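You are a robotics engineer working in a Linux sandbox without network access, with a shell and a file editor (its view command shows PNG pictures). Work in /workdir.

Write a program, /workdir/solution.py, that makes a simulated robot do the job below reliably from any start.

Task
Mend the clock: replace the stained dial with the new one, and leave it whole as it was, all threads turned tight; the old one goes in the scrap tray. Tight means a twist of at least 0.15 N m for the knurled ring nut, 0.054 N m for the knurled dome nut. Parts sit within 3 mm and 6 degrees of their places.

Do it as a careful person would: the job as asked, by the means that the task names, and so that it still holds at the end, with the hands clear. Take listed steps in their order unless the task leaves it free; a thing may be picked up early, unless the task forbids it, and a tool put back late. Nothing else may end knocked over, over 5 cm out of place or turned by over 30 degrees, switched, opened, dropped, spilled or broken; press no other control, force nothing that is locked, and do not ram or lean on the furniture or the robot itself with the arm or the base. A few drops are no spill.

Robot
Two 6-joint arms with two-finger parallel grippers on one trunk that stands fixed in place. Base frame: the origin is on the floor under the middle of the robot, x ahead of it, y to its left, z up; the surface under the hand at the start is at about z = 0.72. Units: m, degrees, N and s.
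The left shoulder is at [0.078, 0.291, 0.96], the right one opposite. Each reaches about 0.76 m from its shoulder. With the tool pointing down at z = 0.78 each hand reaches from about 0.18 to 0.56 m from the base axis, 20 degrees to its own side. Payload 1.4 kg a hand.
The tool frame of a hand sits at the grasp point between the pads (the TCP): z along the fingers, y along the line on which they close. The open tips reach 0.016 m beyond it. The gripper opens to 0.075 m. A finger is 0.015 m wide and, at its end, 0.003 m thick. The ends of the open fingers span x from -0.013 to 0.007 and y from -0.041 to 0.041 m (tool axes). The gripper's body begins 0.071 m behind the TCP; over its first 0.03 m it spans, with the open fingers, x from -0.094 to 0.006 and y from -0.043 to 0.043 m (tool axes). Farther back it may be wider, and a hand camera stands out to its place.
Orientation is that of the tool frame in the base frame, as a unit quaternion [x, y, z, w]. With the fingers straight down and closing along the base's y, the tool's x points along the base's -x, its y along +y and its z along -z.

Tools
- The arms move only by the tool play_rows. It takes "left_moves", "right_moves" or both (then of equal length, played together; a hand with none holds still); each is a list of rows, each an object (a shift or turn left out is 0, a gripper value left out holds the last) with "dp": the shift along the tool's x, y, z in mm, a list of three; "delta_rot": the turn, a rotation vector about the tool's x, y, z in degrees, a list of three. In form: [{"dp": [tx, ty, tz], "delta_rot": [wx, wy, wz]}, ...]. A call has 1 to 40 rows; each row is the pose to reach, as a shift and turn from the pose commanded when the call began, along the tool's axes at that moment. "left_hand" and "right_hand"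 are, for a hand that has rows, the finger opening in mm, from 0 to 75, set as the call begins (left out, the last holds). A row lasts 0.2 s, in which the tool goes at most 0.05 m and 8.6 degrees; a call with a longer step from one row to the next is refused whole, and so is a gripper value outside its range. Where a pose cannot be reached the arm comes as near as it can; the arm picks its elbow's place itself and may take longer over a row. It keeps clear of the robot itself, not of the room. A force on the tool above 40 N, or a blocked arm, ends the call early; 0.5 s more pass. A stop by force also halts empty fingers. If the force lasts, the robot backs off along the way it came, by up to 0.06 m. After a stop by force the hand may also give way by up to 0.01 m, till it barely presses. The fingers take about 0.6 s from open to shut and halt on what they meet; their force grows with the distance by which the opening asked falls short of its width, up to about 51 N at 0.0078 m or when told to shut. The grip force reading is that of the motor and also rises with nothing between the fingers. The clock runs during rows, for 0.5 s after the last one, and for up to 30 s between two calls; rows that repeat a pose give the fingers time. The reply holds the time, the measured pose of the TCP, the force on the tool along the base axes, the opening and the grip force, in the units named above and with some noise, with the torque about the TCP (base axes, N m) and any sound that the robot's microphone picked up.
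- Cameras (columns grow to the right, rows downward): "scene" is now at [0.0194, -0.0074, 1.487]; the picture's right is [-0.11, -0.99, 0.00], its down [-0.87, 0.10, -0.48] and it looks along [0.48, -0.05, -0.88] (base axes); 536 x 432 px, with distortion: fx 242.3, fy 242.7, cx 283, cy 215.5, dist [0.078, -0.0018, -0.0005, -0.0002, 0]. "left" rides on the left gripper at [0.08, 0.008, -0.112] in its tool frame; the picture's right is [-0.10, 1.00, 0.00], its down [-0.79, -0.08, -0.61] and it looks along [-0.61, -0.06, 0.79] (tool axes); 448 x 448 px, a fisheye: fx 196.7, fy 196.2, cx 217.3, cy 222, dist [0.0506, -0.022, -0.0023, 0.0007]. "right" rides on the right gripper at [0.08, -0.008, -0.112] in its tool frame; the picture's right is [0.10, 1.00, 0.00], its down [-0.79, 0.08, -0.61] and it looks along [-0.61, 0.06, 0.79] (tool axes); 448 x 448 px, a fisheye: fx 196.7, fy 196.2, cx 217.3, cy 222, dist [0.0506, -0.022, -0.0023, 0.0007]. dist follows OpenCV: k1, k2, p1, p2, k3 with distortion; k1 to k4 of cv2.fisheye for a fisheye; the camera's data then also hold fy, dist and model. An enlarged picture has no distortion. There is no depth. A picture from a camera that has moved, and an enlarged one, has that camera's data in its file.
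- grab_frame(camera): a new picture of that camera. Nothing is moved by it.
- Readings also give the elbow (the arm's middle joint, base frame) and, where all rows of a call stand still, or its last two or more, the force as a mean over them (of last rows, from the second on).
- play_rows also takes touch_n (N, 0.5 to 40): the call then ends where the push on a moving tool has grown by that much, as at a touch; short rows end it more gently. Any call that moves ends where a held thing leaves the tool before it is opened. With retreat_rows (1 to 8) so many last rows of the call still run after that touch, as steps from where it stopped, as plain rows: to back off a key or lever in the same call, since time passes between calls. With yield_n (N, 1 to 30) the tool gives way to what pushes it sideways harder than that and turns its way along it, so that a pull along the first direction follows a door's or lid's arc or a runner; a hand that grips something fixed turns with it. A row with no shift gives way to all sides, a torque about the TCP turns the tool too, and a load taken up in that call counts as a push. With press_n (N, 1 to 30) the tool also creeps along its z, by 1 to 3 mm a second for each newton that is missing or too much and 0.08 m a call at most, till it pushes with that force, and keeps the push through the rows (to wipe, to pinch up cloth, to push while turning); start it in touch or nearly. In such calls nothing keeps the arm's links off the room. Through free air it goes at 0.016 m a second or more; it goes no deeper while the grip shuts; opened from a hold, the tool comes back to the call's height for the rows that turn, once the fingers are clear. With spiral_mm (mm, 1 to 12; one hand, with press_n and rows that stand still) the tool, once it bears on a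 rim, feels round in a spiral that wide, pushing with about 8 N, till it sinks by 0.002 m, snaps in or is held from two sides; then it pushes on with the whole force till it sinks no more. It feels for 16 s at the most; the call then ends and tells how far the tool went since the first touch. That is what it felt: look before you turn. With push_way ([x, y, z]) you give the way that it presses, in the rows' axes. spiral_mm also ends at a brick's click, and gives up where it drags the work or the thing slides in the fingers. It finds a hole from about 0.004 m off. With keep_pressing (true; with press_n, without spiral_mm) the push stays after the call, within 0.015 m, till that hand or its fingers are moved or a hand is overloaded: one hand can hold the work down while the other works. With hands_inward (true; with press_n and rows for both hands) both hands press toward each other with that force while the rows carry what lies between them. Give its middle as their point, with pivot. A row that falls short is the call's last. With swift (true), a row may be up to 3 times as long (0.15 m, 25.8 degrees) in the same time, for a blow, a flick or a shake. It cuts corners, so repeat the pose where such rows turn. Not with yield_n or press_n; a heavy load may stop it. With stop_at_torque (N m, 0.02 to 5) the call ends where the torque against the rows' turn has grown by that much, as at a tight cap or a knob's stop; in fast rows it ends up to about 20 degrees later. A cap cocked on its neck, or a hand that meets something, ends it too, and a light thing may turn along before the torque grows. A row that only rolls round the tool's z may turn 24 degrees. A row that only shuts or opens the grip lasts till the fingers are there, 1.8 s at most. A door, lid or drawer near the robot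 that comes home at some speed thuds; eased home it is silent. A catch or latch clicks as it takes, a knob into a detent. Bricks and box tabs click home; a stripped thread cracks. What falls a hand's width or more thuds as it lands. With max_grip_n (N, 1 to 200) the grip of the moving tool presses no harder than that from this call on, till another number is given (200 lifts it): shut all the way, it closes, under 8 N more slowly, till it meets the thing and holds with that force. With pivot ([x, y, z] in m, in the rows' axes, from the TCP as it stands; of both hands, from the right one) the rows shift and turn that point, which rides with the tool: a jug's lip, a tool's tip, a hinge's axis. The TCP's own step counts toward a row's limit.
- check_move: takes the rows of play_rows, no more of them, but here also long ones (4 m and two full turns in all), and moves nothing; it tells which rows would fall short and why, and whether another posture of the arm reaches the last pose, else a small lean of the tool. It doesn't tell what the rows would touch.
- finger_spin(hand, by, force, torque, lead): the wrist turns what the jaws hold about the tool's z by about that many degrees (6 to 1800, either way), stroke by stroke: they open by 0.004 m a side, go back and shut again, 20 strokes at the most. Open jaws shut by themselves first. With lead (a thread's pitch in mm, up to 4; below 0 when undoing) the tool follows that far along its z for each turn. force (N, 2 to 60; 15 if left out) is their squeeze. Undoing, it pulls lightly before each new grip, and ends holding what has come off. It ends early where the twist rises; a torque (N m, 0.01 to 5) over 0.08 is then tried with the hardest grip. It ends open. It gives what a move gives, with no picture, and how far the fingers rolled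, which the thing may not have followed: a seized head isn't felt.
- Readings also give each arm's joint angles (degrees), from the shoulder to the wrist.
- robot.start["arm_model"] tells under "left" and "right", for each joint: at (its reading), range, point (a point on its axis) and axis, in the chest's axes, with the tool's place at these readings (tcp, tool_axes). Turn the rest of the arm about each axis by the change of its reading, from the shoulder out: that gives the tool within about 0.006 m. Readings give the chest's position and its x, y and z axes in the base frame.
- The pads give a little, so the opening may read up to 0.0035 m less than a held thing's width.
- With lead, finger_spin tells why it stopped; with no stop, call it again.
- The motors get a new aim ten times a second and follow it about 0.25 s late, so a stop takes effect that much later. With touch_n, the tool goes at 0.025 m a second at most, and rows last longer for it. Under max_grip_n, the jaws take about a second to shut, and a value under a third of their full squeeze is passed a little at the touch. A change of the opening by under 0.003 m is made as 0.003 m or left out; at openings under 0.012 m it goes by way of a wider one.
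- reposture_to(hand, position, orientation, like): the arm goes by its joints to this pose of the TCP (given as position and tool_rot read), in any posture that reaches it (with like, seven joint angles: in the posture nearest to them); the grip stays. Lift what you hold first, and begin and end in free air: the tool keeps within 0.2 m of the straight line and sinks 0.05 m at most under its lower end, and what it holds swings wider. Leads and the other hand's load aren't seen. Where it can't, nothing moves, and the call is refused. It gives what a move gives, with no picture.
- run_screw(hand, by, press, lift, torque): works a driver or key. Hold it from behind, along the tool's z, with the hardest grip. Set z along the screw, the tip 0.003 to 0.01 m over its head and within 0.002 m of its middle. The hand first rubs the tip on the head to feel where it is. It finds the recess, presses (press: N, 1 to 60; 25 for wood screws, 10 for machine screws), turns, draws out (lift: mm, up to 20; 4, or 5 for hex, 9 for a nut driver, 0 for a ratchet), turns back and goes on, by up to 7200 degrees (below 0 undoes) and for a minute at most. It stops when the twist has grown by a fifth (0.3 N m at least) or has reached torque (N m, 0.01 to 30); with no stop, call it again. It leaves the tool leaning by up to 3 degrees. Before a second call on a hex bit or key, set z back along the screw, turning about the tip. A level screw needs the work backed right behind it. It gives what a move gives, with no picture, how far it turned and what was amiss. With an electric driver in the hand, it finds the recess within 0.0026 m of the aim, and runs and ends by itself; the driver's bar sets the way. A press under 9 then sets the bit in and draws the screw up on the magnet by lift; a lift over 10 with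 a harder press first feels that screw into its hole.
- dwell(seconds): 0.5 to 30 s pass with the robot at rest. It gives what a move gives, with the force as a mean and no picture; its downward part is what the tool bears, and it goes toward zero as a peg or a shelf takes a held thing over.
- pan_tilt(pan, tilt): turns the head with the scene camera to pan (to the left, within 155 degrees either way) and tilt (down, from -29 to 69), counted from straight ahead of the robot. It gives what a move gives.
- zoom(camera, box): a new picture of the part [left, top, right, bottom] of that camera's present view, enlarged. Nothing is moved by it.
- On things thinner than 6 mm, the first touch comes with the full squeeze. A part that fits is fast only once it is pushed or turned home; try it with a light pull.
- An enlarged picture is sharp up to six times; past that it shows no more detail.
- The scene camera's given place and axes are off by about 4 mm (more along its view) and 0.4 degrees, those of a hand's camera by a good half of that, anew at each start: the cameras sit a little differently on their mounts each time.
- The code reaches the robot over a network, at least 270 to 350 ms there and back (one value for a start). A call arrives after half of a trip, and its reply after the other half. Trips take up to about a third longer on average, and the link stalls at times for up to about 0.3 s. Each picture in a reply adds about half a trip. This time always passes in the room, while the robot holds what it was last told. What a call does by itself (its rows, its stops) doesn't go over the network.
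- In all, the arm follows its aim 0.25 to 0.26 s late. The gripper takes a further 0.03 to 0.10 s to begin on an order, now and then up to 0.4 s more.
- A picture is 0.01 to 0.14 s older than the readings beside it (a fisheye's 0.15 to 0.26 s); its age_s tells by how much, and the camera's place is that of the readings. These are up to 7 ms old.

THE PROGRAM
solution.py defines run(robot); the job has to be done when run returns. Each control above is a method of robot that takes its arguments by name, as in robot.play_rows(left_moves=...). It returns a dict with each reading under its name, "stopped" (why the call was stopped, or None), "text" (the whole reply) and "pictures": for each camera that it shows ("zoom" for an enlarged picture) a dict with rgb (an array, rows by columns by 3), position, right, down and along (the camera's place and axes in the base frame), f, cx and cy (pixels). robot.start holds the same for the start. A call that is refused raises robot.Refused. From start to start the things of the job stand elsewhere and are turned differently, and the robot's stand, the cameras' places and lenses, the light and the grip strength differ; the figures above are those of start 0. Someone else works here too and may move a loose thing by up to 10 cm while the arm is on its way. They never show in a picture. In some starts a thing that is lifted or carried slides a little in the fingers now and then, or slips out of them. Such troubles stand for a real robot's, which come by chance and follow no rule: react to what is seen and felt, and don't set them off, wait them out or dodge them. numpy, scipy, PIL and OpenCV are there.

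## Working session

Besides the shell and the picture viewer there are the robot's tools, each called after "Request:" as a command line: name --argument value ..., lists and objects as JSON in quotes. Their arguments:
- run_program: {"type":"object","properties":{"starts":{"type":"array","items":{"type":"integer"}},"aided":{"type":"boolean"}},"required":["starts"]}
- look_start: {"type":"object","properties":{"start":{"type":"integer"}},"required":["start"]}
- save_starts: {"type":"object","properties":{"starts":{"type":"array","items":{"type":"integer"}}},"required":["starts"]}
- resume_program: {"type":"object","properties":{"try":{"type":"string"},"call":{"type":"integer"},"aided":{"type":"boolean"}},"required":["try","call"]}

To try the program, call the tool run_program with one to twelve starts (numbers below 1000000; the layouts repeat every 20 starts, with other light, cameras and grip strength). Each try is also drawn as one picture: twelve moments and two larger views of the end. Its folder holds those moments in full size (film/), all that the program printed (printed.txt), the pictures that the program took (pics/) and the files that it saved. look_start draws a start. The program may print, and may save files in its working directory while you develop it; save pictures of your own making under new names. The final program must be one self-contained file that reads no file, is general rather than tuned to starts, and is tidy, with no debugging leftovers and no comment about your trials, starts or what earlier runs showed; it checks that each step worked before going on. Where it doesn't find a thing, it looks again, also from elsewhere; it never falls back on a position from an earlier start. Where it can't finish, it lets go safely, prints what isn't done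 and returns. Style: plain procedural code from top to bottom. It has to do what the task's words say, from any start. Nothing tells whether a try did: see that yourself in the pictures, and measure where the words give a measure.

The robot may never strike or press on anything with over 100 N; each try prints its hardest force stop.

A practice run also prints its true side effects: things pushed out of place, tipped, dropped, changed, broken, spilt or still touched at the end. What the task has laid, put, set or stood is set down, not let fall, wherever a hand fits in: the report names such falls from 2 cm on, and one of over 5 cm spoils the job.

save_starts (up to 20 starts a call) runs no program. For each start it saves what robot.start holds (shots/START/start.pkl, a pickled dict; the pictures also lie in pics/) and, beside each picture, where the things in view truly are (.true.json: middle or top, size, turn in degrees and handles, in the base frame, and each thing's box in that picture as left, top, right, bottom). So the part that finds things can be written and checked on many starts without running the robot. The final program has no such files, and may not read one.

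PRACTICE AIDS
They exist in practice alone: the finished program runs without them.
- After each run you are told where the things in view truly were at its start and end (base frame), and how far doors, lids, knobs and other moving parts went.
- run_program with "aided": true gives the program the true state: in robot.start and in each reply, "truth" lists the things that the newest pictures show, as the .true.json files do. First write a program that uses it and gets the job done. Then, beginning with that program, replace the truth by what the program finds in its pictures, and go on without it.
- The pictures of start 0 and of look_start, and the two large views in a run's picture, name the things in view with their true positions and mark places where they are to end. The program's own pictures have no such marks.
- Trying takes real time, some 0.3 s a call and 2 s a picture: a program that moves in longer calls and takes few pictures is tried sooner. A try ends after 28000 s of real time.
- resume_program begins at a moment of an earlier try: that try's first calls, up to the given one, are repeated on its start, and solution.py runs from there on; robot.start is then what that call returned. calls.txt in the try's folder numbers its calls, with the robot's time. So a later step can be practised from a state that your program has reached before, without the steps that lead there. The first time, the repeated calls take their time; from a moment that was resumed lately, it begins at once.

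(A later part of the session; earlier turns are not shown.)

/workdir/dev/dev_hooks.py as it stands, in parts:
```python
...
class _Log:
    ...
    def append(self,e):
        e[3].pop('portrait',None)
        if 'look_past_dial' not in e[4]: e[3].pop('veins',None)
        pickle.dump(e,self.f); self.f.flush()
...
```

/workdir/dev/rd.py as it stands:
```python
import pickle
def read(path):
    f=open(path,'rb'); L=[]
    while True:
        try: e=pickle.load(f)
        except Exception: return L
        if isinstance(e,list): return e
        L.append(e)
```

Request:
run_program --starts '[100,101,102,103,104,105,106,107,108,109,110,117]'

```text
start 100: the program ran to its end; ended at 1724 s after 876 calls; force stops 0; side effects: none; picture: runs/038_start100/film.png
truly, at the start (base frame, m): new dial middle [0.619, 0.126, 0.727], turned -58.0 degrees; knurled ring nut middle [0.481, 0.028, 0.757], turned -135.0 degrees; minute hand middle [0.494, 0.015, 0.774], turned -135.0 degrees; knurled dome nut middle [0.481, 0.028, 0.784], turned -135.0 degrees; stained dial middle [0.481, 0.028, 0.757], turned -135.0 degrees; scrap tray top [0.346, -0.205, 0.724], turned -135.0 degrees; scrap tray middle [0.346, -0.205, 0.734], turned -135.0 degrees; onyx clock case middle [0.477, 0.032, 0.752], turned -135.0 degrees; round gem middle [0.148, -0.304, 0.726], turned -135.0 degrees; square gem middle [0.148, -0.403, 0.726], turned -155.0 degrees
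truly, at the end (base frame, m): new dial middle [0.479, 0.032, 0.757], turned -133.0 degrees; knurled ring nut middle [0.479, 0.032, 0.757], turned -127.0 degrees; hour hand middle [0.487, 0.024, 0.765], turned -133.0 degrees; minute hand middle [0.493, 0.018, 0.774], turned -134.0 degrees; knurled dome nut middle [0.479, 0.032, 0.784], turned -8.0 degrees; stained dial middle [0.348, -0.202, 0.731], turned 135.0 degrees; scrap tray top [0.346, -0.205, 0.724], turned -135.0 degrees; square gem middle [0.148, -0.403, 0.726], turned -155.0 degrees; round gem middle [0.148, -0.304, 0.726], turned -135.0 degrees; scrap tray middle [0.346, -0.205, 0.734], turned -135.0 degrees; necklace setting block middle [-0.043, -0.495, 0.736], turned -135.0 degrees; leaflet middle [0.204, -0.742, 0.853], turned -135.0 degrees
Done: find the things.
Done: take the dome nut off.
Done: take the minute hand off.
Done: take the hour hand off.
Done: take the ring nut off.
Done: scrap the stained dial.
Done: fit the new dial.
Done: look it over.
Done: put the ring nut back.
Done: put the hour hand back.
Done: put the minute hand back.
Done: put the dome nut back.
Done: clear the hands.

start 101: the program ran to its end; ended at 1410 s after 637 calls; force stops 0; side effects: none; picture: runs/038_start101/film.png
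truly, at the start (base frame, m): new dial middle [0.557, 0.153, 0.727], turned 165.0 degrees; knurled ring nut middle [0.42, -0.04, 0.757], turned -90.0 degrees; hour hand middle [0.432, -0.04, 0.765], turned -90.0 degrees; minute hand middle [0.439, -0.04, 0.774], turned -90.0 degrees; knurled dome nut middle [0.42, -0.04, 0.784], turned -90.0 degrees; stained dial middle [0.42, -0.04, 0.757], turned -90.0 degrees; scrap tray top [0.49, -0.3, 0.724], turned -90.0 degrees; onyx clock case middle [0.414, -0.04, 0.752], turned -90.0 degrees; scrap tray middle [0.49, -0.3, 0.734], turned -90.0 degrees; round gem middle [0.42, -0.51, 0.726], turned -90.0 degrees; rose attar vial middle [0.41, 0.445, 0.75], turned -78.0 degrees
truly, at the end (base frame, m): new dial middle [0.42, -0.041, 0.757], turned -90.0 degrees; knurled ring nut middle [0.419, -0.04, 0.757], turned -43.0 degrees; hour hand middle [0.431, -0.04, 0.765], turned -88.0 degrees; minute hand middle [0.438, -0.04, 0.774], turned -89.0 degrees; knurled dome nut middle [0.419, -0.04, 0.784], turned -49.0 degrees; stained dial middle [0.499, -0.299, 0.731], turned -179.0 degrees; scrap tray top [0.49, -0.3, 0.724], turned -90.0 degrees; khus attar vial middle [0.36, 0.525, 0.75], turned -55.0 degrees; rose attar vial middle [0.41, 0.445, 0.75], turned -78.0 degrees; round gem middle [0.42, -0.51, 0.726], turned -90.0 degrees; drop gem middle [0.348, -0.579, 0.726], turned 60.0 degrees; small round gem middle [0.42, -0.58, 0.726], turned -90.0 degrees; scrap tray middle [0.49, -0.3, 0.734], turned -90.0 degrees; jasmine attar vial middle [0.49, 0.525, 0.75], turned -110.0 degrees; square gem middle [0.49, -0.58, 0.726], turned -110.0 degrees; attar gift stand middle [0.44, 0.705, 0.732], turned -90.0 degrees
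Done: find the things.
Done: take the dome nut off.
Done: take the minute hand off.
Done: take the hour hand off.
Done: take the ring nut off.
Done: scrap the stained dial.
Done: fit the new dial.
Done: look it over.
Done: put the ring nut back.
Done: put the hour hand back.
Done: put the minute hand back.
Done: put the dome nut back.
Done: clear the hands.

start 102: the program ran to its end; ended at 1342 s after 596 calls; force stops 0; side effects: none; picture: runs/038_start102/film.png
truly, at the start (base frame, m): new dial middle [0.442, 0.132, 0.727], turned 98.0 degrees; knurled ring nut middle [0.42, -0.09, 0.757], turned -90.0 degrees; hour hand middle [0.432, -0.09, 0.765], turned -90.0 degrees; minute hand middle [0.439, -0.09, 0.774], turned -90.0 degrees; knurled dome nut middle [0.42, -0.09, 0.784], turned -90.0 degrees; stained dial middle [0.42, -0.09, 0.757], turned -90.0 degrees; scrap tray top [0.49, -0.35, 0.724], turned -90.0 degrees; onyx clock case middle [0.414, -0.09, 0.752], turned -90.0 degrees; scrap tray middle [0.49, -0.35, 0.734], turned -90.0 degrees; rose attar vial middle [0.41, 0.395, 0.75], turned -78.0 degrees; leaflet middle [0.691, 0.013, 0.853], turned -85.0 degrees; round gem middle [0.42, -0.56, 0.726], turned -90.0 degrees
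truly, at the end (base frame, m): new dial middle [0.421, -0.089, 0.757], turned -90.0 degrees; knurled ring nut middle [0.421, -0.089, 0.757], turned -52.0 degrees; hour hand middle [0.432, -0.089, 0.765], turned -88.0 degrees; minute hand middle [0.44, -0.089, 0.774], turned -89.0 degrees; knurled dome nut middle [0.421, -0.089, 0.784], turned -51.0 degrees; stained dial middle [0.499, -0.344, 0.731], turned -89.0 degrees; scrap tray top [0.49, -0.35, 0.724], turned -90.0 degrees; khus attar vial middle [0.36, 0.475, 0.75], turned -55.0 degrees; rose attar vial middle [0.41, 0.395, 0.75], turned -78.0 degrees; round gem middle [0.42, -0.56, 0.726], turned -90.0 degrees; scrap tray middle [0.49, -0.35, 0.734], turned -90.0 degrees; drop gem middle [0.348, -0.629, 0.726], turned 60.0 degrees; jasmine attar vial middle [0.49, 0.475, 0.75], turned -110.0 degrees; small round gem middle [0.42, -0.63, 0.726], turned -90.0 degrees; attar gift stand middle [0.44, 0.655, 0.732], turned -90.0 degrees; square gem middle [0.49, -0.63, 0.726], turned -110.0 degrees
Done: find the things.
Done: take the dome nut off.
Done: take the minute hand off.
Done: take the hour hand off.
Done: take the ring nut off.
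Done: scrap the stained dial.
Done: fit the new dial.
Done: look it over.
Done: put the ring nut back.
Done: put the hour hand back.
Done: put the minute hand back.
Done: put the dome nut back.
Done: clear the hands.

start 103: the program ran to its end; ended at 1685 s after 1001 calls; force stops 0; side effects: none; picture: runs/038_start103/film.png
truly, at the start (base frame, m): new dial middle [0.397, 0.371, 0.727], turned -177.0 degrees; stained dial middle [0.47, 0.06, 0.757], turned -90.0 degrees; scrap tray top [0.54, -0.2, 0.724], turned -90.0 degrees; onyx clock case middle [0.464, 0.06, 0.752], turned -90.0 degrees; scrap tray middle [0.54, -0.2, 0.734], turned -90.0 degrees; round gem middle [0.47, -0.41, 0.726], turned -90.0 degrees; rose attar vial middle [0.46, 0.545, 0.75], turned -78.0 degrees
truly, at the end (base frame, m): new dial middle [0.47, 0.059, 0.757], turned -91.0 degrees; knurled ring nut middle [0.47, 0.059, 0.757], turned -48.0 degrees; hour hand middle [0.482, 0.059, 0.765], turned -90.0 degrees; minute hand middle [0.509, 0.057, 0.768], turned -90.0 degrees; knurled dome nut middle [0.336, 0.103, 0.726], turned -130.0 degrees; stained dial middle [0.548, -0.196, 0.731], turned -90.0 degrees; scrap tray top [0.54, -0.2, 0.724], turned -90.0 degrees; drop gem middle [0.398, -0.479, 0.726], turned 60.0 degrees; round gem middle [0.47, -0.41, 0.726], turned -90.0 degrees; small round gem middle [0.47, -0.48, 0.726], turned -90.0 degrees; rose attar vial middle [0.46, 0.545, 0.75], turned -78.0 degrees; khus attar vial middle [0.41, 0.625, 0.75], turned -55.0 degrees; square gem middle [0.54, -0.48, 0.726], turned -110.0 degrees; scrap tray middle [0.54, -0.2, 0.734], turned -90.0 degrees; necklace setting block middle [0.47,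 -0.68, 0.736], turned -90.0 degrees; jasmine attar vial middle [0.54, 0.625, 0.75], turned -110.0 degrees
Done: find the things.
Done: take the dome nut off.
Done: take the minute hand off.
Done: take the hour hand off.
Done: take the ring nut off.
Done: scrap the stained dial.
Done: fit the new dial.
Done: look it over.
Done: put the ring nut back.
Done: put the hour hand back.
Mishap: the minute hand does not sit right.
Mishap: the minute hand is not between the fingers.
Mishap: the minute hand is not between the fingers.
Mishap: the minute hand is not between the fingers.
Mishap: the minute hand is not between the fingers.
Mishap: the minute hand is not between the fingers.
Mishap: the minute hand is not between the fingers.
Stopped: too many mishaps.
Not done: put the minute hand back; put the dome nut back; clear the hands.

start 104: the program ran to its end; ended at 966 s after 495 calls; force stops 2, the hardest at 42 N; side effects: none; picture: runs/038_start104/film.png
truly, at the start (base frame, m): new dial middle [0.275, 0.202, 0.727], turned 134.0 degrees; knurled ring nut middle [0.32, -0.09, 0.757], turned -90.0 degrees; hour hand middle [0.332, -0.09, 0.765], turned -90.0 degrees; minute hand middle [0.339, -0.09, 0.774], turned -90.0 degrees; knurled dome nut middle [0.32, -0.09, 0.784], turned -90.0 degrees; stained dial middle [0.32, -0.09, 0.757], turned -90.0 degrees; scrap tray top [0.39, -0.35, 0.724], turned -90.0 degrees; scrap tray middle [0.39, -0.35, 0.734], turned -90.0 degrees; onyx clock case middle [0.314, -0.09, 0.752], turned -90.0 degrees; round gem middle [0.32, -0.56, 0.726], turned -90.0 degrees; leaflet middle [0.667, -0.14, 0.853], turned -80.0 degrees; small round gem middle [0.32, -0.63, 0.726], turned -90.0 degrees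; rose attar vial middle [0.31, 0.395, 0.75], turned -78.0 degrees; square gem middle [0.39, -0.63, 0.726], turned -110.0 degrees; drop gem middle [0.248, -0.629, 0.726], turned 60.0 degrees
truly, at the end (base frame, m): new dial middle [0.305, 0.24, 0.727], turned 136.0 degrees; knurled ring nut middle [0.289, 0.033, 0.724], turned -50.0 degrees; hour hand middle [0.255, -0.255, 0.724], turned 2.0 degrees; minute hand middle [0.363, -0.217, 0.724], turned -96.0 degrees; knurled dome nut middle [0.285, -0.214, 0.726], turned -47.0 degrees; stained dial middle [0.395, -0.345, 0.731], turned -90.0 degrees; scrap tray top [0.39, -0.35, 0.724], turned -90.0 degrees; rose attar vial middle [0.31, 0.395, 0.75], turned -78.0 degrees; khus attar vial middle [0.26, 0.475, 0.75], turned -55.0 degrees; jasmine attar vial middle [0.39, 0.475, 0.75], turned -110.0 degrees; scrap tray middle [0.39, -0.35, 0.734], turned -90.0 degrees; round gem middle [0.32, -0.56, 0.726], turned -90.0 degrees; drop gem middle [0.248, -0.629, 0.726], turned 60.0 degrees; attar gift stand middle [0.34, 0.655, 0.732], turned -90.0 degrees; small round gem middle [0.32, -0.63, 0.726], turned -90.0 degrees; onyx clock case middle [0.333, -0.134, 0.752], turned -102.0 degrees
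Done: find the things.
Done: take the dome nut off.
Done: take the minute hand off.
Done: take the hour hand off.
Done: take the ring nut off.
Done: scrap the stained dial.
Mishap: the left hand does not get to its place.
Mishap: a pose is beyond the left arm's reach.
Mishap: a pose is beyond the left arm's reach.
Mishap: the case is out of sight.
Mishap: stopped in row 4 (left hand): the force on the tool passed its limit at 41 N (the readings are from after the stop); the commanded pose is now the measured one.
Mishap: the left hand does not get to its place.
Mishap: the case is out of sight.
Stopped: too many mishaps.
Not done: fit the new dial; look it over; put the ring nut back; put the hour hand back; put the minute hand back; put the dome nut back; clear the hands.

start 105: the program ran to its end; ended at 1277 s after 556 calls; force stops 0; side effects: none; picture: runs/038_start105/film.png
truly, at the start (base frame, m): new dial middle [0.357, 0.1, 0.727], turned 129.0 degrees; knurled ring nut middle [0.32, -0.09, 0.757], turned -90.0 degrees; hour hand middle [0.332, -0.09, 0.765], turned -90.0 degrees; minute hand middle [0.339, -0.09, 0.774], turned -90.0 degrees; knurled dome nut middle [0.32, -0.09, 0.784], turned -90.0 degrees; stained dial middle [0.32, -0.09, 0.757], turned -90.0 degrees; scrap tray top [0.39, -0.35, 0.724], turned -90.0 degrees; onyx clock case middle [0.314, -0.09, 0.752], turned -90.0 degrees; scrap tray middle [0.39, -0.35, 0.734], turned -90.0 degrees; leaflet middle [0.628, -0.188, 0.853], turned -87.0 degrees; round gem middle [0.32, -0.56, 0.726], turned -90.0 degrees; rose attar vial middle [0.31, 0.395, 0.75], turned -78.0 degrees
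truly, at the end (base frame, m): new dial middle [0.317, -0.093, 0.757], turned -90.0 degrees; knurled ring nut middle [0.317, -0.093, 0.757], turned 159.0 degrees; hour hand middle [0.329, -0.093, 0.765], turned -88.0 degrees; minute hand middle [0.337, -0.093, 0.774], turned -90.0 degrees; knurled dome nut middle [0.317, -0.093, 0.784], turned 13.0 degrees; stained dial middle [0.395, -0.349, 0.731], turned 179.0 degrees; scrap tray top [0.39, -0.35, 0.724], turned -90.0 degrees; rose attar vial middle [0.31, 0.395, 0.75], turned -78.0 degrees; khus attar vial middle [0.26, 0.475, 0.75], turned -55.0 degrees; jasmine attar vial middle [0.39, 0.475, 0.75], turned -110.0 degrees; scrap tray middle [0.39, -0.35, 0.734], turned -90.0 degrees; round gem middle [0.32, -0.56, 0.726], turned -90.0 degrees; drop gem middle [0.248, -0.629, 0.726], turned 60.0 degrees; small round gem middle [0.32, -0.63, 0.726], turned -90.0 degrees; square gem middle [0.39, -0.63, 0.726], turned -110.0 degrees; attar gift stand middle [0.34, 0.655, 0.732], turned -90.0 degrees
Done: find the things.
Done: take the dome nut off.
Done: take the minute hand off.
Done: take the hour hand off.
Done: take the ring nut off.
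Done: scrap the stained dial.
Done: fit the new dial.
Done: look it over.
Done: put the ring nut back.
Done: put the hour hand back.
Done: put the minute hand back.
Done: put the dome nut back.
Done: clear the hands.

start 106: the program ran to its end; ended at 1249 s after 722 calls; force stops 0; side effects: none; picture: runs/038_start106/film.png
truly, at the start (base frame, m): new dial middle [0.351, 0.104, 0.727], turned -52.0 degrees; knurled ring nut middle [0.37, -0.14, 0.757], turned -90.0 degrees; hour hand middle [0.382, -0.14, 0.765], turned -90.0 degrees; minute hand middle [0.389, -0.14, 0.774], turned -90.0 degrees; knurled dome nut middle [0.37, -0.14, 0.784], turned -90.0 degrees; stained dial middle [0.37, -0.14, 0.757], turned -90.0 degrees; scrap tray top [0.44, -0.4, 0.724], turned -90.0 degrees; onyx clock case middle [0.364, -0.14, 0.752], turned -90.0 degrees; scrap tray middle [0.44, -0.4, 0.734], turned -90.0 degrees; rose attar vial middle [0.36, 0.345, 0.75], turned -78.0 degrees; round gem middle [0.37, -0.61, 0.726], turned -90.0 degrees; leaflet middle [0.699, -0.038, 0.853], turned -79.0 degrees
truly, at the end (base frame, m): new dial middle [0.37, -0.14, 0.757], turned -90.0 degrees; knurled ring nut middle [0.37, -0.14, 0.757], turned 2.0 degrees; hour hand middle [0.2, -0.235, 0.724], turned 16.0 degrees; minute hand middle [0.361, -0.265, 0.724], turned -89.0 degrees; knurled dome nut middle [0.272, -0.267, 0.726], turned -32.0 degrees; stained dial middle [0.453, -0.397, 0.731], turned 90.0 degrees; scrap tray top [0.44, -0.4, 0.724], turned -90.0 degrees; khus attar vial middle [0.31, 0.425, 0.75], turned -55.0 degrees; rose attar vial middle [0.36, 0.345, 0.75], turned -78.0 degrees; jasmine attar vial middle [0.44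, 0.425, 0.75], turned -110.0 degrees; scrap tray middle [0.44, -0.4, 0.734], turned -90.0 degrees; round gem middle [0.37, -0.61, 0.726], turned -90.0 degrees; attar gift stand middle [0.39, 0.605, 0.732], turned -90.0 degrees; onyx clock case middle [0.364, -0.14, 0.752], turned -90.0 degrees; drop gem middle [0.298, -0.679, 0.726], turned 60.0 degrees; small round gem middle [0.37, -0.68, 0.726], turned -90.0 degrees
Done: find the things.
Done: take the dome nut off.
Done: take the minute hand off.
Done: take the hour hand off.
Done: take the ring nut off.
Done: scrap the stained dial.
Done: fit the new dial.
Done: look it over.
Done: put the ring nut back.
Mishap: the hour hand is not where it was.
Mishap: the hour hand is not between the fingers.
Mishap: the hour hand is not between the fingers.
Mishap: the hour hand is not between the fingers.
Mishap: the hour hand is not between the fingers.
Mishap: the hour hand is not between the fingers.
Mishap: the hour hand is not between the fingers.
Stopped: too many mishaps.
Not done: put the hour hand back; put the minute hand back; put the dome nut back; clear the hands.

start 107: the program ran to its end; ended at 1330 s after 579 calls; force stops 0; side effects: none; picture: runs/038_start107/film.png
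truly, at the start (base frame, m): new dial middle [0.445, 0.212, 0.727], turned -76.0 degrees; knurled ring nut middle [0.42, -0.04, 0.757], turned -90.0 degrees; hour hand middle [0.432, -0.04, 0.765], turned -90.0 degrees; minute hand middle [0.439, -0.04, 0.774], turned -90.0 degrees; knurled dome nut middle [0.42, -0.04, 0.784], turned -90.0 degrees; stained dial middle [0.42, -0.04, 0.757], turned -90.0 degrees; scrap tray top [0.49, -0.3, 0.724], turned -90.0 degrees; onyx clock case middle [0.414, -0.04, 0.752], turned -90.0 degrees; scrap tray middle [0.49, -0.3, 0.734], turned -90.0 degrees; round gem middle [0.42, -0.51, 0.726], turned -90.0 degrees; rose attar vial middle [0.41, 0.445, 0.75], turned -78.0 degrees; drop gem middle [0.348, -0.579, 0.726], turned 60.0 degrees; small round gem middle [0.42, -0.58, 0.726], turned -90.0 degrees
truly, at the end (base frame, m): new dial middle [0.42, -0.04, 0.757], turned -89.0 degrees; knurled ring nut middle [0.42, -0.041, 0.757], turned -45.0 degrees; hour hand middle [0.431, -0.04, 0.765], turned -88.0 degrees; minute hand middle [0.439, -0.04, 0.774], turned -88.0 degrees; knurled dome nut middle [0.42, -0.041, 0.784], turned -48.0 degrees; stained dial middle [0.501, -0.297, 0.731], turned -90.0 degrees; scrap tray top [0.49, -0.3, 0.724], turned -90.0 degrees; rose attar vial middle [0.41, 0.445, 0.75], turned -78.0 degrees; khus attar vial middle [0.36, 0.525, 0.75], turned -55.0 degrees; round gem middle [0.42, -0.51, 0.726], turned -90.0 degrees; drop gem middle [0.348, -0.579, 0.726], turned 60.0 degrees; small round gem middle [0.42, -0.58, 0.726], turned -90.0 degrees; scrap tray middle [0.49, -0.3, 0.734], turned -90.0 degrees; jasmine attar vial middle [0.49, 0.525, 0.75], turned -110.0 degrees; square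 gem middle [0.49, -0.58, 0.726], turned -110.0 degrees; attar gift stand middle [0.44, 0.705, 0.732], turned -90.0 degrees
Done: find the things.
Done: take the dome nut off.
Done: take the minute hand off.
Done: take the hour hand off.
Done: take the ring nut off.
Done: scrap the stained dial.
Done: fit the new dial.
Done: look it over.
Done: put the ring nut back.
Done: put the hour hand back.
Done: put the minute hand back.
Done: put the dome nut back.
Done: clear the hands.

start 108: the program ran to its end; ended at 1397 s after 618 calls; force stops 0; side effects: none; picture: runs/038_start108/film.png
truly, at the start (base frame, m): new dial middle [0.533, 0.198, 0.727], turned 11.0 degrees; knurled ring nut middle [0.42, -0.04, 0.757], turned -90.0 degrees; hour hand middle [0.432, -0.04, 0.765], turned -90.0 degrees; minute hand middle [0.439, -0.04, 0.774], turned -90.0 degrees; knurled dome nut middle [0.42, -0.04, 0.784], turned -90.0 degrees; stained dial middle [0.42, -0.04, 0.757], turned -90.0 degrees; scrap tray top [0.49, -0.3, 0.724], turned -90.0 degrees; scrap tray middle [0.49, -0.3, 0.734], turned -90.0 degrees; onyx clock case middle [0.414, -0.04, 0.752], turned -90.0 degrees; round gem middle [0.42, -0.51, 0.726], turned -90.0 degrees; drop gem middle [0.348, -0.579, 0.726], turned 60.0 degrees; small round gem middle [0.42, -0.58, 0.726], turned -90.0 degrees; square gem middle [0.49, -0.58, 0.726], turned -110.0 degrees
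truly, at the end (base frame, m): new dial middle [0.42, -0.04, 0.757], turned -90.0 degrees; knurled ring nut middle [0.42, -0.04, 0.757], turned -18.0 degrees; hour hand middle [0.431, -0.04, 0.765], turned -90.0 degrees; minute hand middle [0.439, -0.04, 0.774], turned -89.0 degrees; knurled dome nut middle [0.42, -0.04, 0.784], turned -52.0 degrees; stained dial middle [0.501, -0.291, 0.731], turned 1.0 degrees; scrap tray top [0.49, -0.3, 0.724], turned -90.0 degrees; rose attar vial middle [0.41, 0.445, 0.75], turned -78.0 degrees; khus attar vial middle [0.36, 0.525, 0.75], turned -55.0 degrees; round gem middle [0.42, -0.51, 0.726], turned -90.0 degrees; drop gem middle [0.348, -0.579, 0.726], turned 60.0 degrees; small round gem middle [0.42, -0.58, 0.726], turned -90.0 degrees; scrap tray middle [0.49, -0.3, 0.734], turned -90.0 degrees; jasmine attar vial middle [0.49, 0.525, 0.75], turned -110.0 degrees; square gem middle [0.49, -0.58, 0.726], turned -110.0 degrees; attar gift stand middle [0.44, 0.705, 0.732], turned -90.0 degrees
Done: find the things.
Done: take the dome nut off.
Done: take the minute hand off.
Done: take the hour hand off.
Done: take the ring nut off.
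Done: scrap the stained dial.
Done: fit the new dial.
Done: look it over.
Done: put the ring nut back.
Done: put the hour hand back.
Done: put the minute hand back.
Done: put the dome nut back.
Done: clear the hands.

start 109: the program ran to its end; ended at 1357 s after 581 calls; force stops 0; side effects: none; picture: runs/038_start109/film.png
truly, at the start (base frame, m): new dial middle [0.434, 0.178, 0.727], turned -106.0 degrees; knurled ring nut middle [0.42, -0.04, 0.757], turned -90.0 degrees; hour hand middle [0.432, -0.04, 0.765], turned -90.0 degrees; minute hand middle [0.439, -0.04, 0.774], turned -90.0 degrees; knurled dome nut middle [0.42, -0.04, 0.784], turned -90.0 degrees; stained dial middle [0.42, -0.04, 0.757], turned -90.0 degrees; scrap tray top [0.49, -0.3, 0.724], turned -90.0 degrees; onyx clock case middle [0.414, -0.04, 0.752], turned -90.0 degrees; scrap tray middle [0.49, -0.3, 0.734], turned -90.0 degrees; rose attar vial middle [0.41, 0.445, 0.75], turned -78.0 degrees; round gem middle [0.42, -0.51, 0.726], turned -90.0 degrees
truly, at the end (base frame, m): new dial middle [0.419, -0.041, 0.757], turned -90.0 degrees; knurled ring nut middle [0.418, -0.04, 0.757], turned 33.0 degrees; hour hand middle [0.43, -0.041, 0.765], turned -92.0 degrees; minute hand middle [0.438, -0.04, 0.774], turned -90.0 degrees; knurled dome nut middle [0.418, -0.04, 0.784], turned 13.0 degrees; stained dial middle [0.5, -0.301, 0.731], turned 179.0 degrees; scrap tray top [0.49, -0.3, 0.724], turned -90.0 degrees; rose attar vial middle [0.41, 0.445, 0.75], turned -78.0 degrees; khus attar vial middle [0.36, 0.525, 0.75], turned -55.0 degrees; round gem middle [0.42, -0.51, 0.726], turned -90.0 degrees; drop gem middle [0.348, -0.579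, 0.726], turned 60.0 degrees; small round gem middle [0.42, -0.58, 0.726], turned -90.0 degrees; scrap tray middle [0.49, -0.3, 0.734], turned -90.0 degrees; jasmine attar vial middle [0.49, 0.525, 0.75], turned -110.0 degrees; square gem middle [0.49, -0.58, 0.726], turned -110.0 degrees; attar gift stand middle [0.44, 0.705, 0.732], turned -90.0 degrees
Done: find the things.
Done: take the dome nut off.
Done: take the minute hand off.
Done: take the hour hand off.
Done: take the ring nut off.
Done: scrap the stained dial.
Done: fit the new dial.
Done: look it over.
Done: put the ring nut back.
Done: put the hour hand back.
Done: put the minute hand back.
Done: put the dome nut back.
Done: clear the hands.

start 110: the program ran to its end; ended at 1610 s after 726 calls; force stops 0; side effects: none; picture: runs/038_start110/film.png
truly, at the start (base frame, m): new dial middle [0.602, 0.169, 0.727], turned 18.0 degrees; stained dial middle [0.481, 0.028, 0.757], turned -135.0 degrees; scrap tray top [0.346, -0.205, 0.724], turned -135.0 degrees; scrap tray middle [0.346, -0.205, 0.734], turned -135.0 degrees; onyx clock case middle [0.477, 0.033, 0.752], turned -135.0 degrees; round gem middle [0.148, -0.304, 0.726], turned -135.0 degrees; leaflet middle [0.658, -0.258, 0.853], turned -146.0 degrees; square gem middle [0.148, -0.403, 0.726], turned -155.0 degrees
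truly, at the end (base frame, m): new dial middle [0.482, 0.029, 0.757], turned -134.0 degrees; knurled ring nut middle [0.481, 0.029, 0.757], turned 66.0 degrees; hour hand middle [0.489, 0.021, 0.765], turned -136.0 degrees; minute hand middle [0.495, 0.016, 0.774], turned -134.0 degrees; knurled dome nut middle [0.481, 0.029, 0.784], turned -50.0 degrees; stained dial middle [0.348, -0.205, 0.731], turned 135.0 degrees; scrap tray top [0.346, -0.205, 0.724], turned -135.0 degrees; square gem middle [0.148, -0.403, 0.726], turned -155.0 degrees; round gem middle [0.148, -0.304, 0.726], turned -135.0 degrees; scrap tray middle [0.346, -0.205, 0.734], turned -135.0 degrees; necklace setting block middle [-0.042, -0.495, 0.736], turned -135.0 degrees; leaflet middle [0.204, -0.742, 0.853], turned -135.0 degrees; leaflet middle [0.658, -0.258, 0.853], turned -146.0 degrees
Done: find the things.
Done: take the dome nut off.
Done: take the minute hand off.
Done: take the hour hand off.
Done: take the ring nut off.
Done: scrap the stained dial.
Done: fit the new dial.
Done: look it over.
Done: put the ring nut back.
Done: put the hour hand back.
Done: put the minute hand back.
Done: put the dome nut back.
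Done: clear the hands.

start 117: the program ran to its end; ended at 1661 s after 751 calls; force stops 0; side effects: none; picture: runs/038_start117/film.png
truly, at the start (base frame, m): new dial middle [0.553, 0.216, 0.727], turned 87.0 degrees; knurled ring nut middle [0.47, 0.06, 0.757], turned -90.0 degrees; hour hand middle [0.481, 0.06, 0.765], turned -90.0 degrees; minute hand middle [0.489, 0.06, 0.774], turned -90.0 degrees; knurled dome nut middle [0.47, 0.06, 0.784], turned -90.0 degrees; stained dial middle [0.47, 0.06, 0.757], turned -90.0 degrees; scrap tray top [0.54, -0.2, 0.724], turned -90.0 degrees; onyx clock case middle [0.464, 0.06, 0.752], turned -90.0 degrees; scrap tray middle [0.54, -0.2, 0.734], turned -90.0 degrees; rose attar vial middle [0.46, 0.545, 0.75], turned -78.0 degrees; round gem middle [0.47, -0.41, 0.726], turned -90.0 degrees; drop gem middle [0.398, -0.479, 0.726], turned 60.0 degrees; khus attar vial middle [0.41, 0.625, 0.75], turned -55.0 degrees
truly, at the end (base frame, m): new dial middle [0.471, 0.06, 0.757], turned -91.0 degrees; knurled ring nut middle [0.471, 0.06, 0.757], turned -50.0 degrees; hour hand middle [0.482, 0.06, 0.765], turned -91.0 degrees; minute hand middle [0.49, 0.06, 0.774], turned -92.0 degrees; knurled dome nut middle [0.471, 0.06, 0.784], turned -53.0 degrees; stained dial middle [0.551, -0.195, 0.731], turned -90.0 degrees; scrap tray top [0.54, -0.2, 0.724], turned -90.0 degrees; drop gem middle [0.398, -0.479, 0.726], turned 60.0 degrees; round gem middle [0.47, -0.41, 0.726], turned -90.0 degrees; small round gem middle [0.47, -0.48, 0.726], turned -90.0 degrees; rose attar vial middle [0.46, 0.545, 0.75], turned -78.0 degrees; khus attar vial middle [0.41, 0.625, 0.75],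 turned -55.0 degrees; square gem middle [0.54, -0.48, 0.726], turned -110.0 degrees; scrap tray middle [0.54, -0.2, 0.734], turned -90.0 degrees; necklace setting block middle [0.47, -0.68, 0.736], turned -90.0 degrees; jasmine attar vial middle [0.54, 0.625, 0.75], turned -110.0 degrees
Done: find the things.
Done: take the dome nut off.
Done: take the minute hand off.
Done: take the hour hand off.
Done: take the ring nut off.
Done: scrap the stained dial.
Mishap: the hole does not find the shaft.
Mishap: the dial is out of sight.
Done: fit the new dial.
Done: look it over.
Done: put the ring nut back.
Done: put the hour hand back.
Done: put the minute hand back.
Done: put the dome nut back.
Done: clear the hands.
```

```bash
cd /workdir/runs; ls 038_start103 038_start103/pics | head -20; head -5 038_start103/calls.txt | cut -c1-300; ls 038_start103/pics | wc -l; cat ../dev/mon.py; cat ../dev/off.py
```

```text
038_start103:
calls.txt
film
film.png
pics
printed.txt
solution.py

038_start103/pics:
000_left.json
000_left.png
000_right.json
000_right.png
000_scene.json
000_scene.png
005_scene.json
005_scene.png
006_zoom.json
006_zoom.png
007_zoom.json
1 2.9 s play_rows
2 6.4 s play_rows
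3 7.8 s pan_tilt
4 8.2 s grab_frame
5 9.1 s zoom
848
# usage: mon.py run cols width call numbers...  (pictures by call index in log)
import sys,pickle,glob,cv2,numpy as np
d=glob.glob('/workdir/runs/%03d_*'%int(sys.argv[1]))[0] if sys.argv[1].isdigit() else sys.argv[1]
from rd import read
L=read(d+'/log.pkl'); cols,w=int(sys.argv[2]),int(sys.argv[3])
P={(e[3].get('n',0)):(e,p) for e in L for p in e[2].get('pictures',{}).values()}
sel=[]
for a in sys.argv[4:]:
    if a.isdigit(): sel.append(int(a))
    elif '-' in a and a[0].isdigit(): lo,hi=map(int,a.split('-')); sel+=[k for k in P if lo<=k<=hi]
    else: sel+=[k for k,(e,p) in P.items() if a in e[4]]
ims=[]
for k in sel:
    if k not in P: continue
    im=P[k][1]['rgb']; s=w/max(im.shape[:2]); im=cv2.resize(im,None,fx=s,fy=s,interpolation=cv2.INTER_AREA if s<1 else cv2.INTER_CUBIC)
    im=(255*(im/255.)**0.8).astype(np.uint8)
    c=np.zeros((w,w,3),np.uint8); c[:im.shape[0],:im.shape[1]]=im[:w,:w]; cv2.putText(c,str(k),(4,16),0,0.55,(0,255,0),2); ims.append(c)
cols=min(cols,len(ims))
while len(ims)%cols: ims.append(np.zeros_like(ims[0]))
cv2.imwrite('/workdir/pics/a.png',np.vstack([np.hstack(ims[i:i+cols]) for i in range(0,len(ims),cols)])[...,::-1])
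import glob,pickle,os
for f in sorted(glob.glob('/workdir/dev/p[0-9]_*.py')): exec(compile(open(f).read(),f,'exec'))
np.set_printoptions(precision=2, suppress=True, linewidth=200)
def load(n):
    d=glob.glob('/workdir/runs/%03d_*'%n)[0]
    return pickle.load(open(d+'/log.pkl','rb'))
def ent(L,n): return [e for e in L if e[3].get('n')==n][0]
def pic(e): return list(e[2]['pictures'].values())[0]
def show(img,name='a'):
    if isinstance(img,list):
        h=max(i.shape[0] for i in img); img=np.hstack([np.pad(i if i.ndim==3 else np.dstack([i]*3),((0,h-i.shape[0]),(0,2),(0,0))) for i in img])
    img=np.clip(img,0,255).astype(np.uint8)
    cv2.imwrite(f'/workdir/pics/{name}.png',img[...,::-1] if img.ndim==3 else img)
def gridlines(im,step):
    im=im.copy(); im[::step]=im[::step]*0.5+[0,127,0]; im[:,::step]=im[:,::step]*0.5+[0,127,0]; return im
from rd import read
def loadd(d): return read('/workdir/runs/'+d+'/log.pkl')
say=print
def overlay(picture,part,pose,half=0.03):
    cell=0.0002; m=outline(part,inv(pose)[:3,3],0,cell); h=len(m)//2
    im=sample(picture,pose,grid(h*cell,cell)).astype(np.float32); im=255*(im/255)**0.7
    e=cv2.Canny((m*255).astype(np.uint8),50,100)>0; im[e]=[0,255,0]
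    if part.blade: im=im[:h+70,h-90:h+90]
    return im
```

View /workdir/runs/038_start104/film.png

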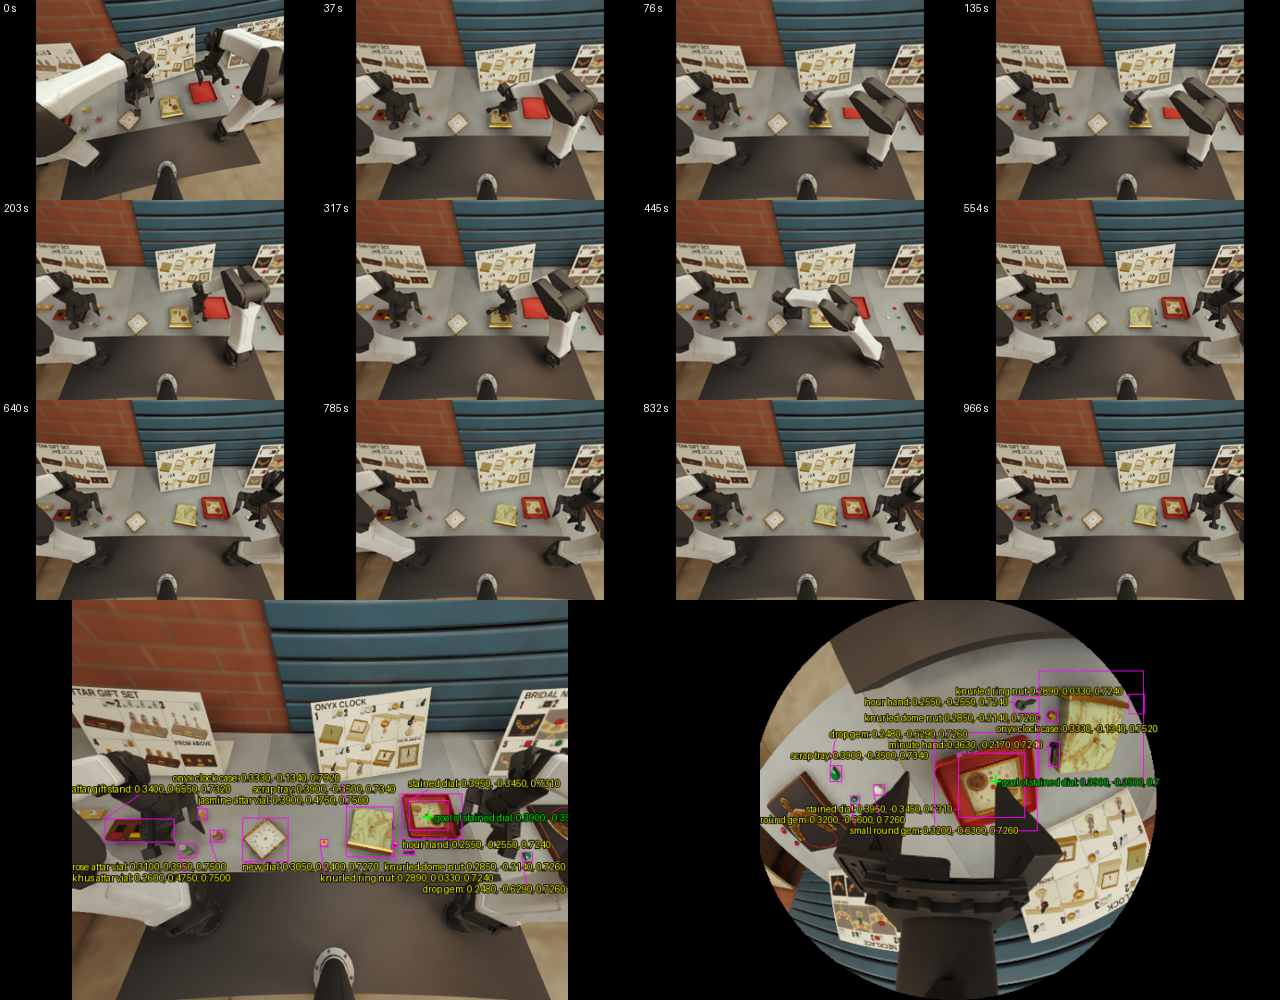

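```bash
cd /workdir; cat > dev/mp.py <<'E'
# usage: mp.py run cols width lo-hi|n ...  (pictures from the pics folder)
import sys,glob,cv2,numpy as np,os
d='/workdir/runs/'+sys.argv[1]; cols,w=int(sys.argv[2]),int(sys.argv[3])
P={int(os.path.basename(f).split('_')[0]):f for f in glob.glob(d+'/pics/*.png')}
sel=[]
for a in sys.argv[4:]:
    if a.isdigit(): sel.append(int(a))
    else: lo,hi=map(int,a.split('-')); sel+=[k for k in sorted(P) if lo<=k<=hi]
ims=[]
for k in sel:
    im=cv2.imread(P[k]); s=w/max(im.shape[:2]); im=cv2.resize(im,None,fx=s,fy=s,interpolation=cv2.INTER_AREA if s<1 else cv2.INTER_CUBIC)
    im=(255*(im/255.)**0.8).astype(np.uint8)
    c=np.zeros((w,w,3),np.uint8); c[:im.shape[0],:im.shape[1]]=im[:w,:w]; cv2.putText(c,str(k),(4,16),0,0.55,(0,255,0),2); ims.append(c)
cols=min(cols,len(ims))
while len(ims)%cols: ims.append(np.zeros_like(ims[0]))
cv2.imwrite('/workdir/pics/a.png',np.vstack([np.hstack(ims[i:i+cols]) for i in range(0,len(ims),cols)]))
print(sel)
E
awk '$2>550 && $2<650' runs/038_start104/calls.txt | tr '\n' ';' | sed 's/play_rows/p/g; s/ s / /g'; echo; ls runs/038_start104/pics/*.png | sed 's/.*\///; s/.png//' | tr '\n' ' ' | cut -c1-2500; cat runs/038_start104/pics/006_zoom.json
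```

```text
253 553.3 p;254 553.6 grab_frame;255 554.5 zoom;256 558.9 p;257 559.2 zoom;258 561.4 p;259 561.7 zoom;260 564.0 p;261 564.3 zoom;262 566.4 p;263 566.7 zoom;264 568.7 p;265 569.1 zoom;266 571.1 p;267 571.5 zoom;268 573.5 p;269 574.0 zoom;270 576.1 p;271 576.5 zoom;272 578.5 p;273 578.9 zoom;274 580.9 p;275 581.2 zoom;276 583.2 p;277 583.6 zoom;278 586.0 p;279 588.4 p;280 591.0 p;281 591.5 zoom;282 593.1 p;283 599.2 p;284 599.6 zoom;285 600.3 zoom;286 603.4 p;287 603.8 zoom;288 607.0 p;289 607.3 zoom;290 610.5 p;291 610.8 zoom;292 619.1 p;293 620.8 p;294 623.1 p;295 624.4 p;296 626.4 p;297 628.3 p;298 630.8 p;299 632.8 p;300 634.5 p;301 635.5 p;302 639.2 p;303 639.5 grab_frame;304 640.5 zoom;305 644.7 p;306 645.0 zoom;307 647.2 p;308 647.6 zoom;309 649.8 p;
000_left 000_right 000_scene 005_scene 006_zoom 007_zoom 008_scene 009_zoom 010_zoom 013_zoom 015_zoom 017_zoom 020_zoom 022_zoom 024_zoom 027_zoom 034_zoom 036_zoom 052_zoom 067_zoom 080_zoom 092_zoom 096_zoom 098_zoom 100_zoom 114_zoom 117_zoom 120_zoom 122_zoom 133_zoom 136_zoom 138_zoom 145_zoom 147_zoom 149_zoom 169_zoom 173_zoom 175_zoom 177_zoom 183_zoom 195_zoom 207_zoom 219_zoom 231_zoom 234_scene 235_zoom 236_zoom 237_scene 239_zoom 241_zoom 243_zoom 247_zoom 258_scene 259_zoom 260_zoom 261_zoom 262_scene 263_zoom 265_zoom 267_zoom 269_zoom 271_zoom 273_zoom 275_zoom 277_zoom 279_zoom 281_zoom 284_zoom 286_zoom 288_zoom 296_scene 297_zoom 299_zoom 301_zoom 303_zoom 305_zoom 307_zoom 309_zoom 311_zoom 313_zoom 315_zoom 317_zoom 320_zoom 324_zoom 327_zoom 328_zoom 330_zoom 332_zoom 334_zoom 347_scene 348_zoom 350_zoom 352_zoom 354_zoom 356_zoom 358_zoom 360_zoom 362_zoom 364_zoom 366_zoom 368_zoom 370_zoom 372_zoom 377_zoom 392_scene 393_zoom 395_zoom 397_zoom 399_zoom 401_zoom 405_zoom 408_zoom 409_zoom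 411_zoom 414_zoom 416_zoom 433_scene 434_zoom 436_zoom 438_zoom 440_zoom 442_zoom 444_zoom 446_zoom 448_zoom 450_zoom 452_zoom 454_zoom 465_scene 466_zoom 468_zoom 470_zoom 472_zoom 474_zoom 476_zoom 478_zoom 480_zoom 482_zoom 484_zoom 486_zoom 488_zoom 490_zoom 500_scene 501_zoom 503_zoom 505_zoom 507_zoom 509_zoom 511_zoom 513_zoom 515_zoom 519_zoom 522_zoom 523_zoom 525_zoom 527_zoom 530_zoom 
{"position": [0.0211, -0.0001, 1.4884], "right": [-0.001, -1.0, 0.0], "down": [-0.8671, 0.0009, -0.4981], "along": [0.4981, -0.0005, -0.8671], "f": 1960.0, "cx": 783.7, "cy": -203.6, "age_s": 0.025}
```

```bash
cd /workdir; python3 dev/mp.py 038_start104 6 250 259-288 297 317-334
```

```text
[259, 260, 261, 262, 263, 265, 267, 269, 271, 273, 275, 277, 279, 281, 284, 286, 288, 297, 317, 320, 324, 327, 328, 330, 332, 334]
```

View /workdir/pics/a.png

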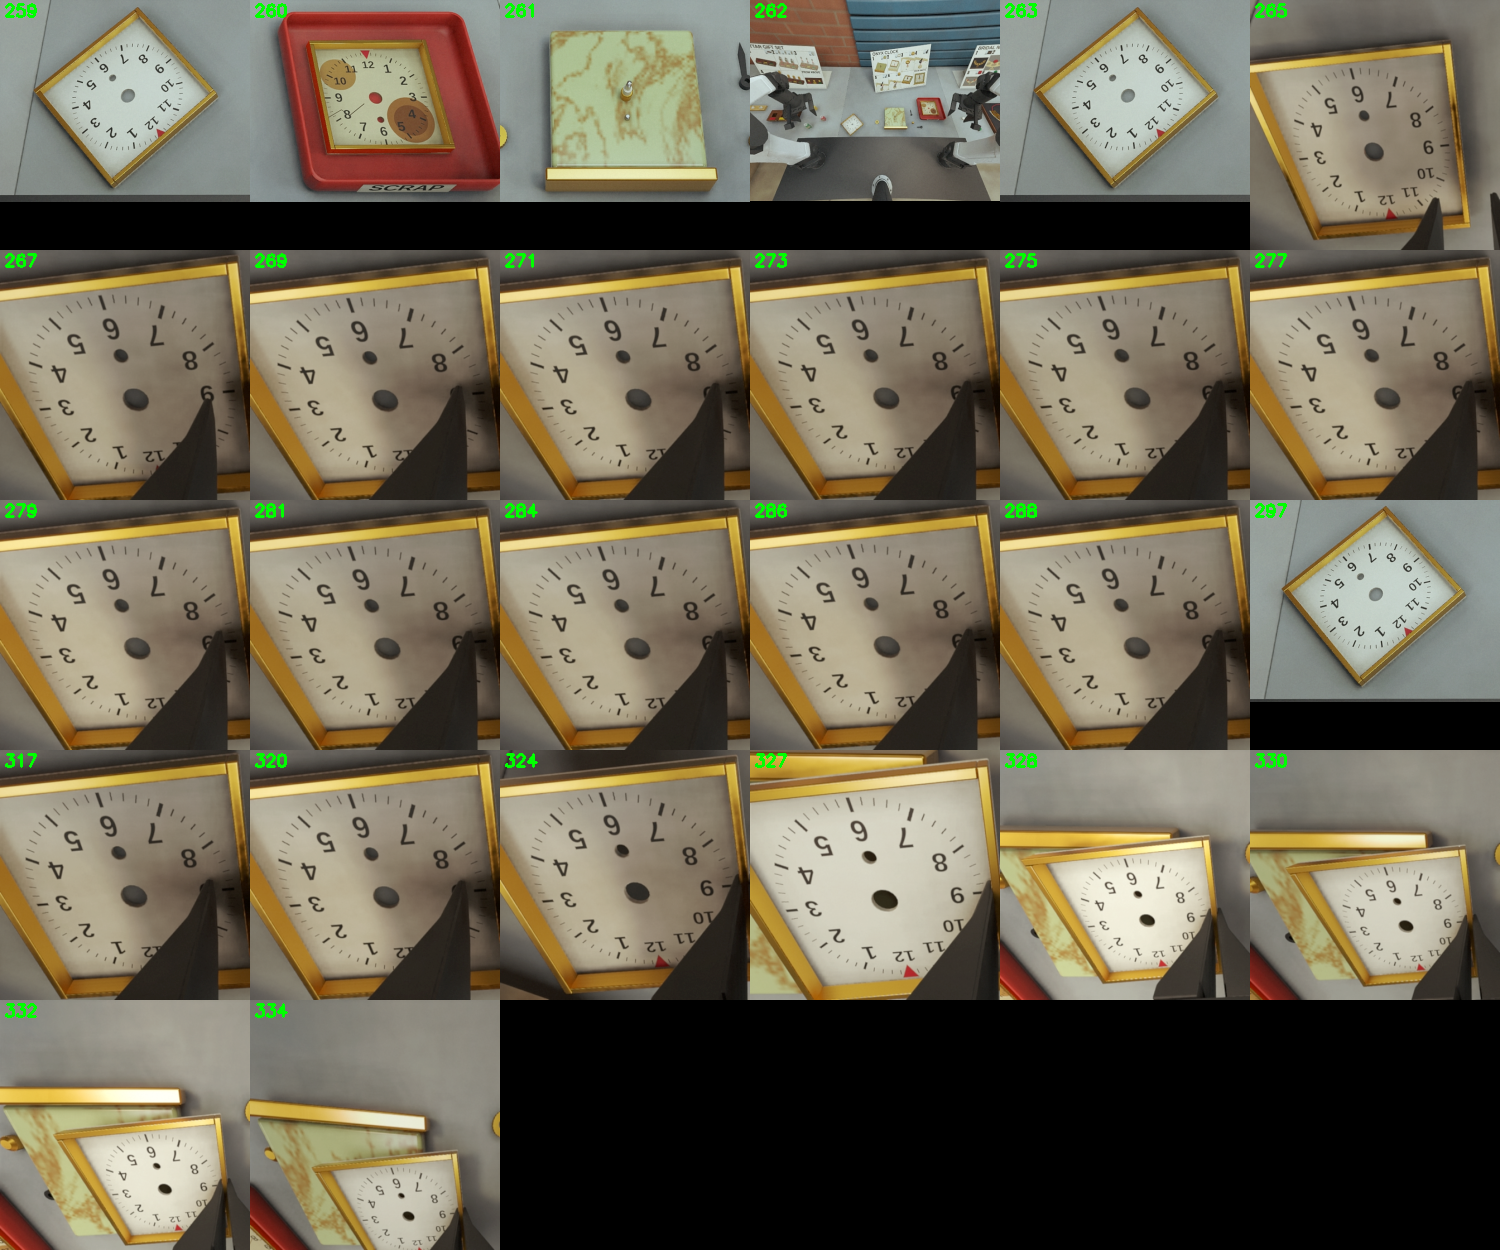

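```bash
cd /workdir; for r in 103 106 117; do ls runs/038_start$r/pics/*.png | sed 's/.*\///; s/.png//; s/_zoom//' | sort -n | tr '\n' ' ' | sed 's/.* 3[0-9][0-9]_scene/../' | cut -c1-1500; echo; echo; done
```

```text
.. 376 378 381 385 390 395 401 407 408 410 426 428 430 444 458 460 462 464 466 492 494 513 516 520 525 526 528 549 550 553 556 560 566 571 572 574 576 578 580 582 584 586 629 631 633 643 650_scene 651 652_scene 653_scene 654 655 656 657 658 659 660 662_scene 663 664 665 666 667 668 669 671_scene 672 673 674 675 676 677 678 680_scene 681 682 683 684 685 686 687 689_scene 690 691 692 693 694 695 696 698 700 702 704 706 708 710 712 714 724_scene 725 726_scene 727_scene 728 729 730 731 732 733 734 736_scene 737 738 739 740 741 742 743 745_scene 746 747 748 749 750 751 752 754_scene 755 756 757 758 759 760 761 763_scene 764 765 766 767 768 769 770 772 774 776 778 780 790_scene 791 792_scene 793_scene 794 795 796 797 798 799 800 802_scene 803 804 805 806 807 808 809 811_scene 812 813 814 815 816 817 818 820_scene 821 822 823 824 825 826 827 829_scene 830 831 832 833 834 835 836 838 840 842 844 846 856_scene 857 858_scene 859_scene 860 861 862 863 864 865 866 868_scene 869 870 871 872 873 874 875 877_scene 878 879 880 881 882 883 884 886_scene 887 888 889 890 891 892 893 895_scene 896 897 898 899 900 901 902 904 906 908 910 912 922_scene 923 924_scene 925_scene 926 927 928 929 930 931 932 934_scene 935 936 937 938 939 940 941 943_scene 944 945 946 947 948 949 950 952_scene 953 954 955 956 957 958 959 961_scene 962 963 964 965 966 967 968 970 972 974 976 978 980 982 992_scene 993 994_scene 995_scene 996 997 998 999 1000 1001 1002 1004_scene 1005 1006 1007 1008 1009 1010 1011 1013_sce


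.. 306 308 311 314 319 320 322 336 349 360 392 395 402_scene 403 404_scene 405_scene 406 407 408 409 410 411 412 414_scene 415 416 417 418 419 420 421 423_scene 424 425 426 427 428 429 430 432_scene 433 434 435 436 437 438 439 441_scene 442 443 444 445 446 447 448 450 452 454 464_scene 465 466_scene 467_scene 468 469 470 471 472 473 474 476_scene 477 478 479 480 481 482 483 485_scene 486 487 488 489 490 491 492 494_scene 495 496 497 498 499 500 501 503_scene 504 505 506 507 508 509 510 512 514 516 526_scene 527 528_scene 529_scene 530 531 532 533 534 535 536 538_scene 539 540 541 542 543 544 545 547_scene 548 549 550 551 552 553 554 556_scene 557 558 559 560 561 562 563 565_scene 566 567 568 569 570 571 572 574 576 578 588_scene 589 590_scene 591_scene 592 593 594 595 596 597 598 600_scene 601 602 603 604 605 606 607 609_scene 610 611 612 613 614 615 616 618_scene 619 620 621 622 623 624 625 627_scene 628 629 630 631 632 633 634 636 638 640 650_scene 651 652_scene 653_scene 654 655 656 657 658 659 660 662_scene 663 664 665 666 667 668 669 671_scene 672 673 674 675 676 677 678 680_scene 681 682 683 684 685 686 687 689_scene 690 691 692 693 694 695 696 698 700 702 712_scene 713 714_scene 715_scene 716 717 718 719 720 721 722 724_scene 725 726 727 728 729 730 731 733_scene 734 735 736 737 738 739 740 742_scene 743 744 745 746 747 748 749 751_scene 752 753 754 755 756 757 758 760 762 764 


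.. 314 316 318 320 322 324 326 330 334 335 340 341 402_scene 403 405 407 408 415_scene 416 418 420 422 424 426 428 430 433 435 439 450_scene 451 453 455 457 461 463 464 470 471 494 496_scene 497 498_scene 499 501 504 508 513 514 516 518 520 535 537 539 552 567 581 583 585 604 607 611 616 617 619 621 623 645 646 648 651 655 660 666 671 676 677 679 681 700 702 705 708 712 717 722 723 725 727 737 739 753 755 757 759 761 775 790 
```

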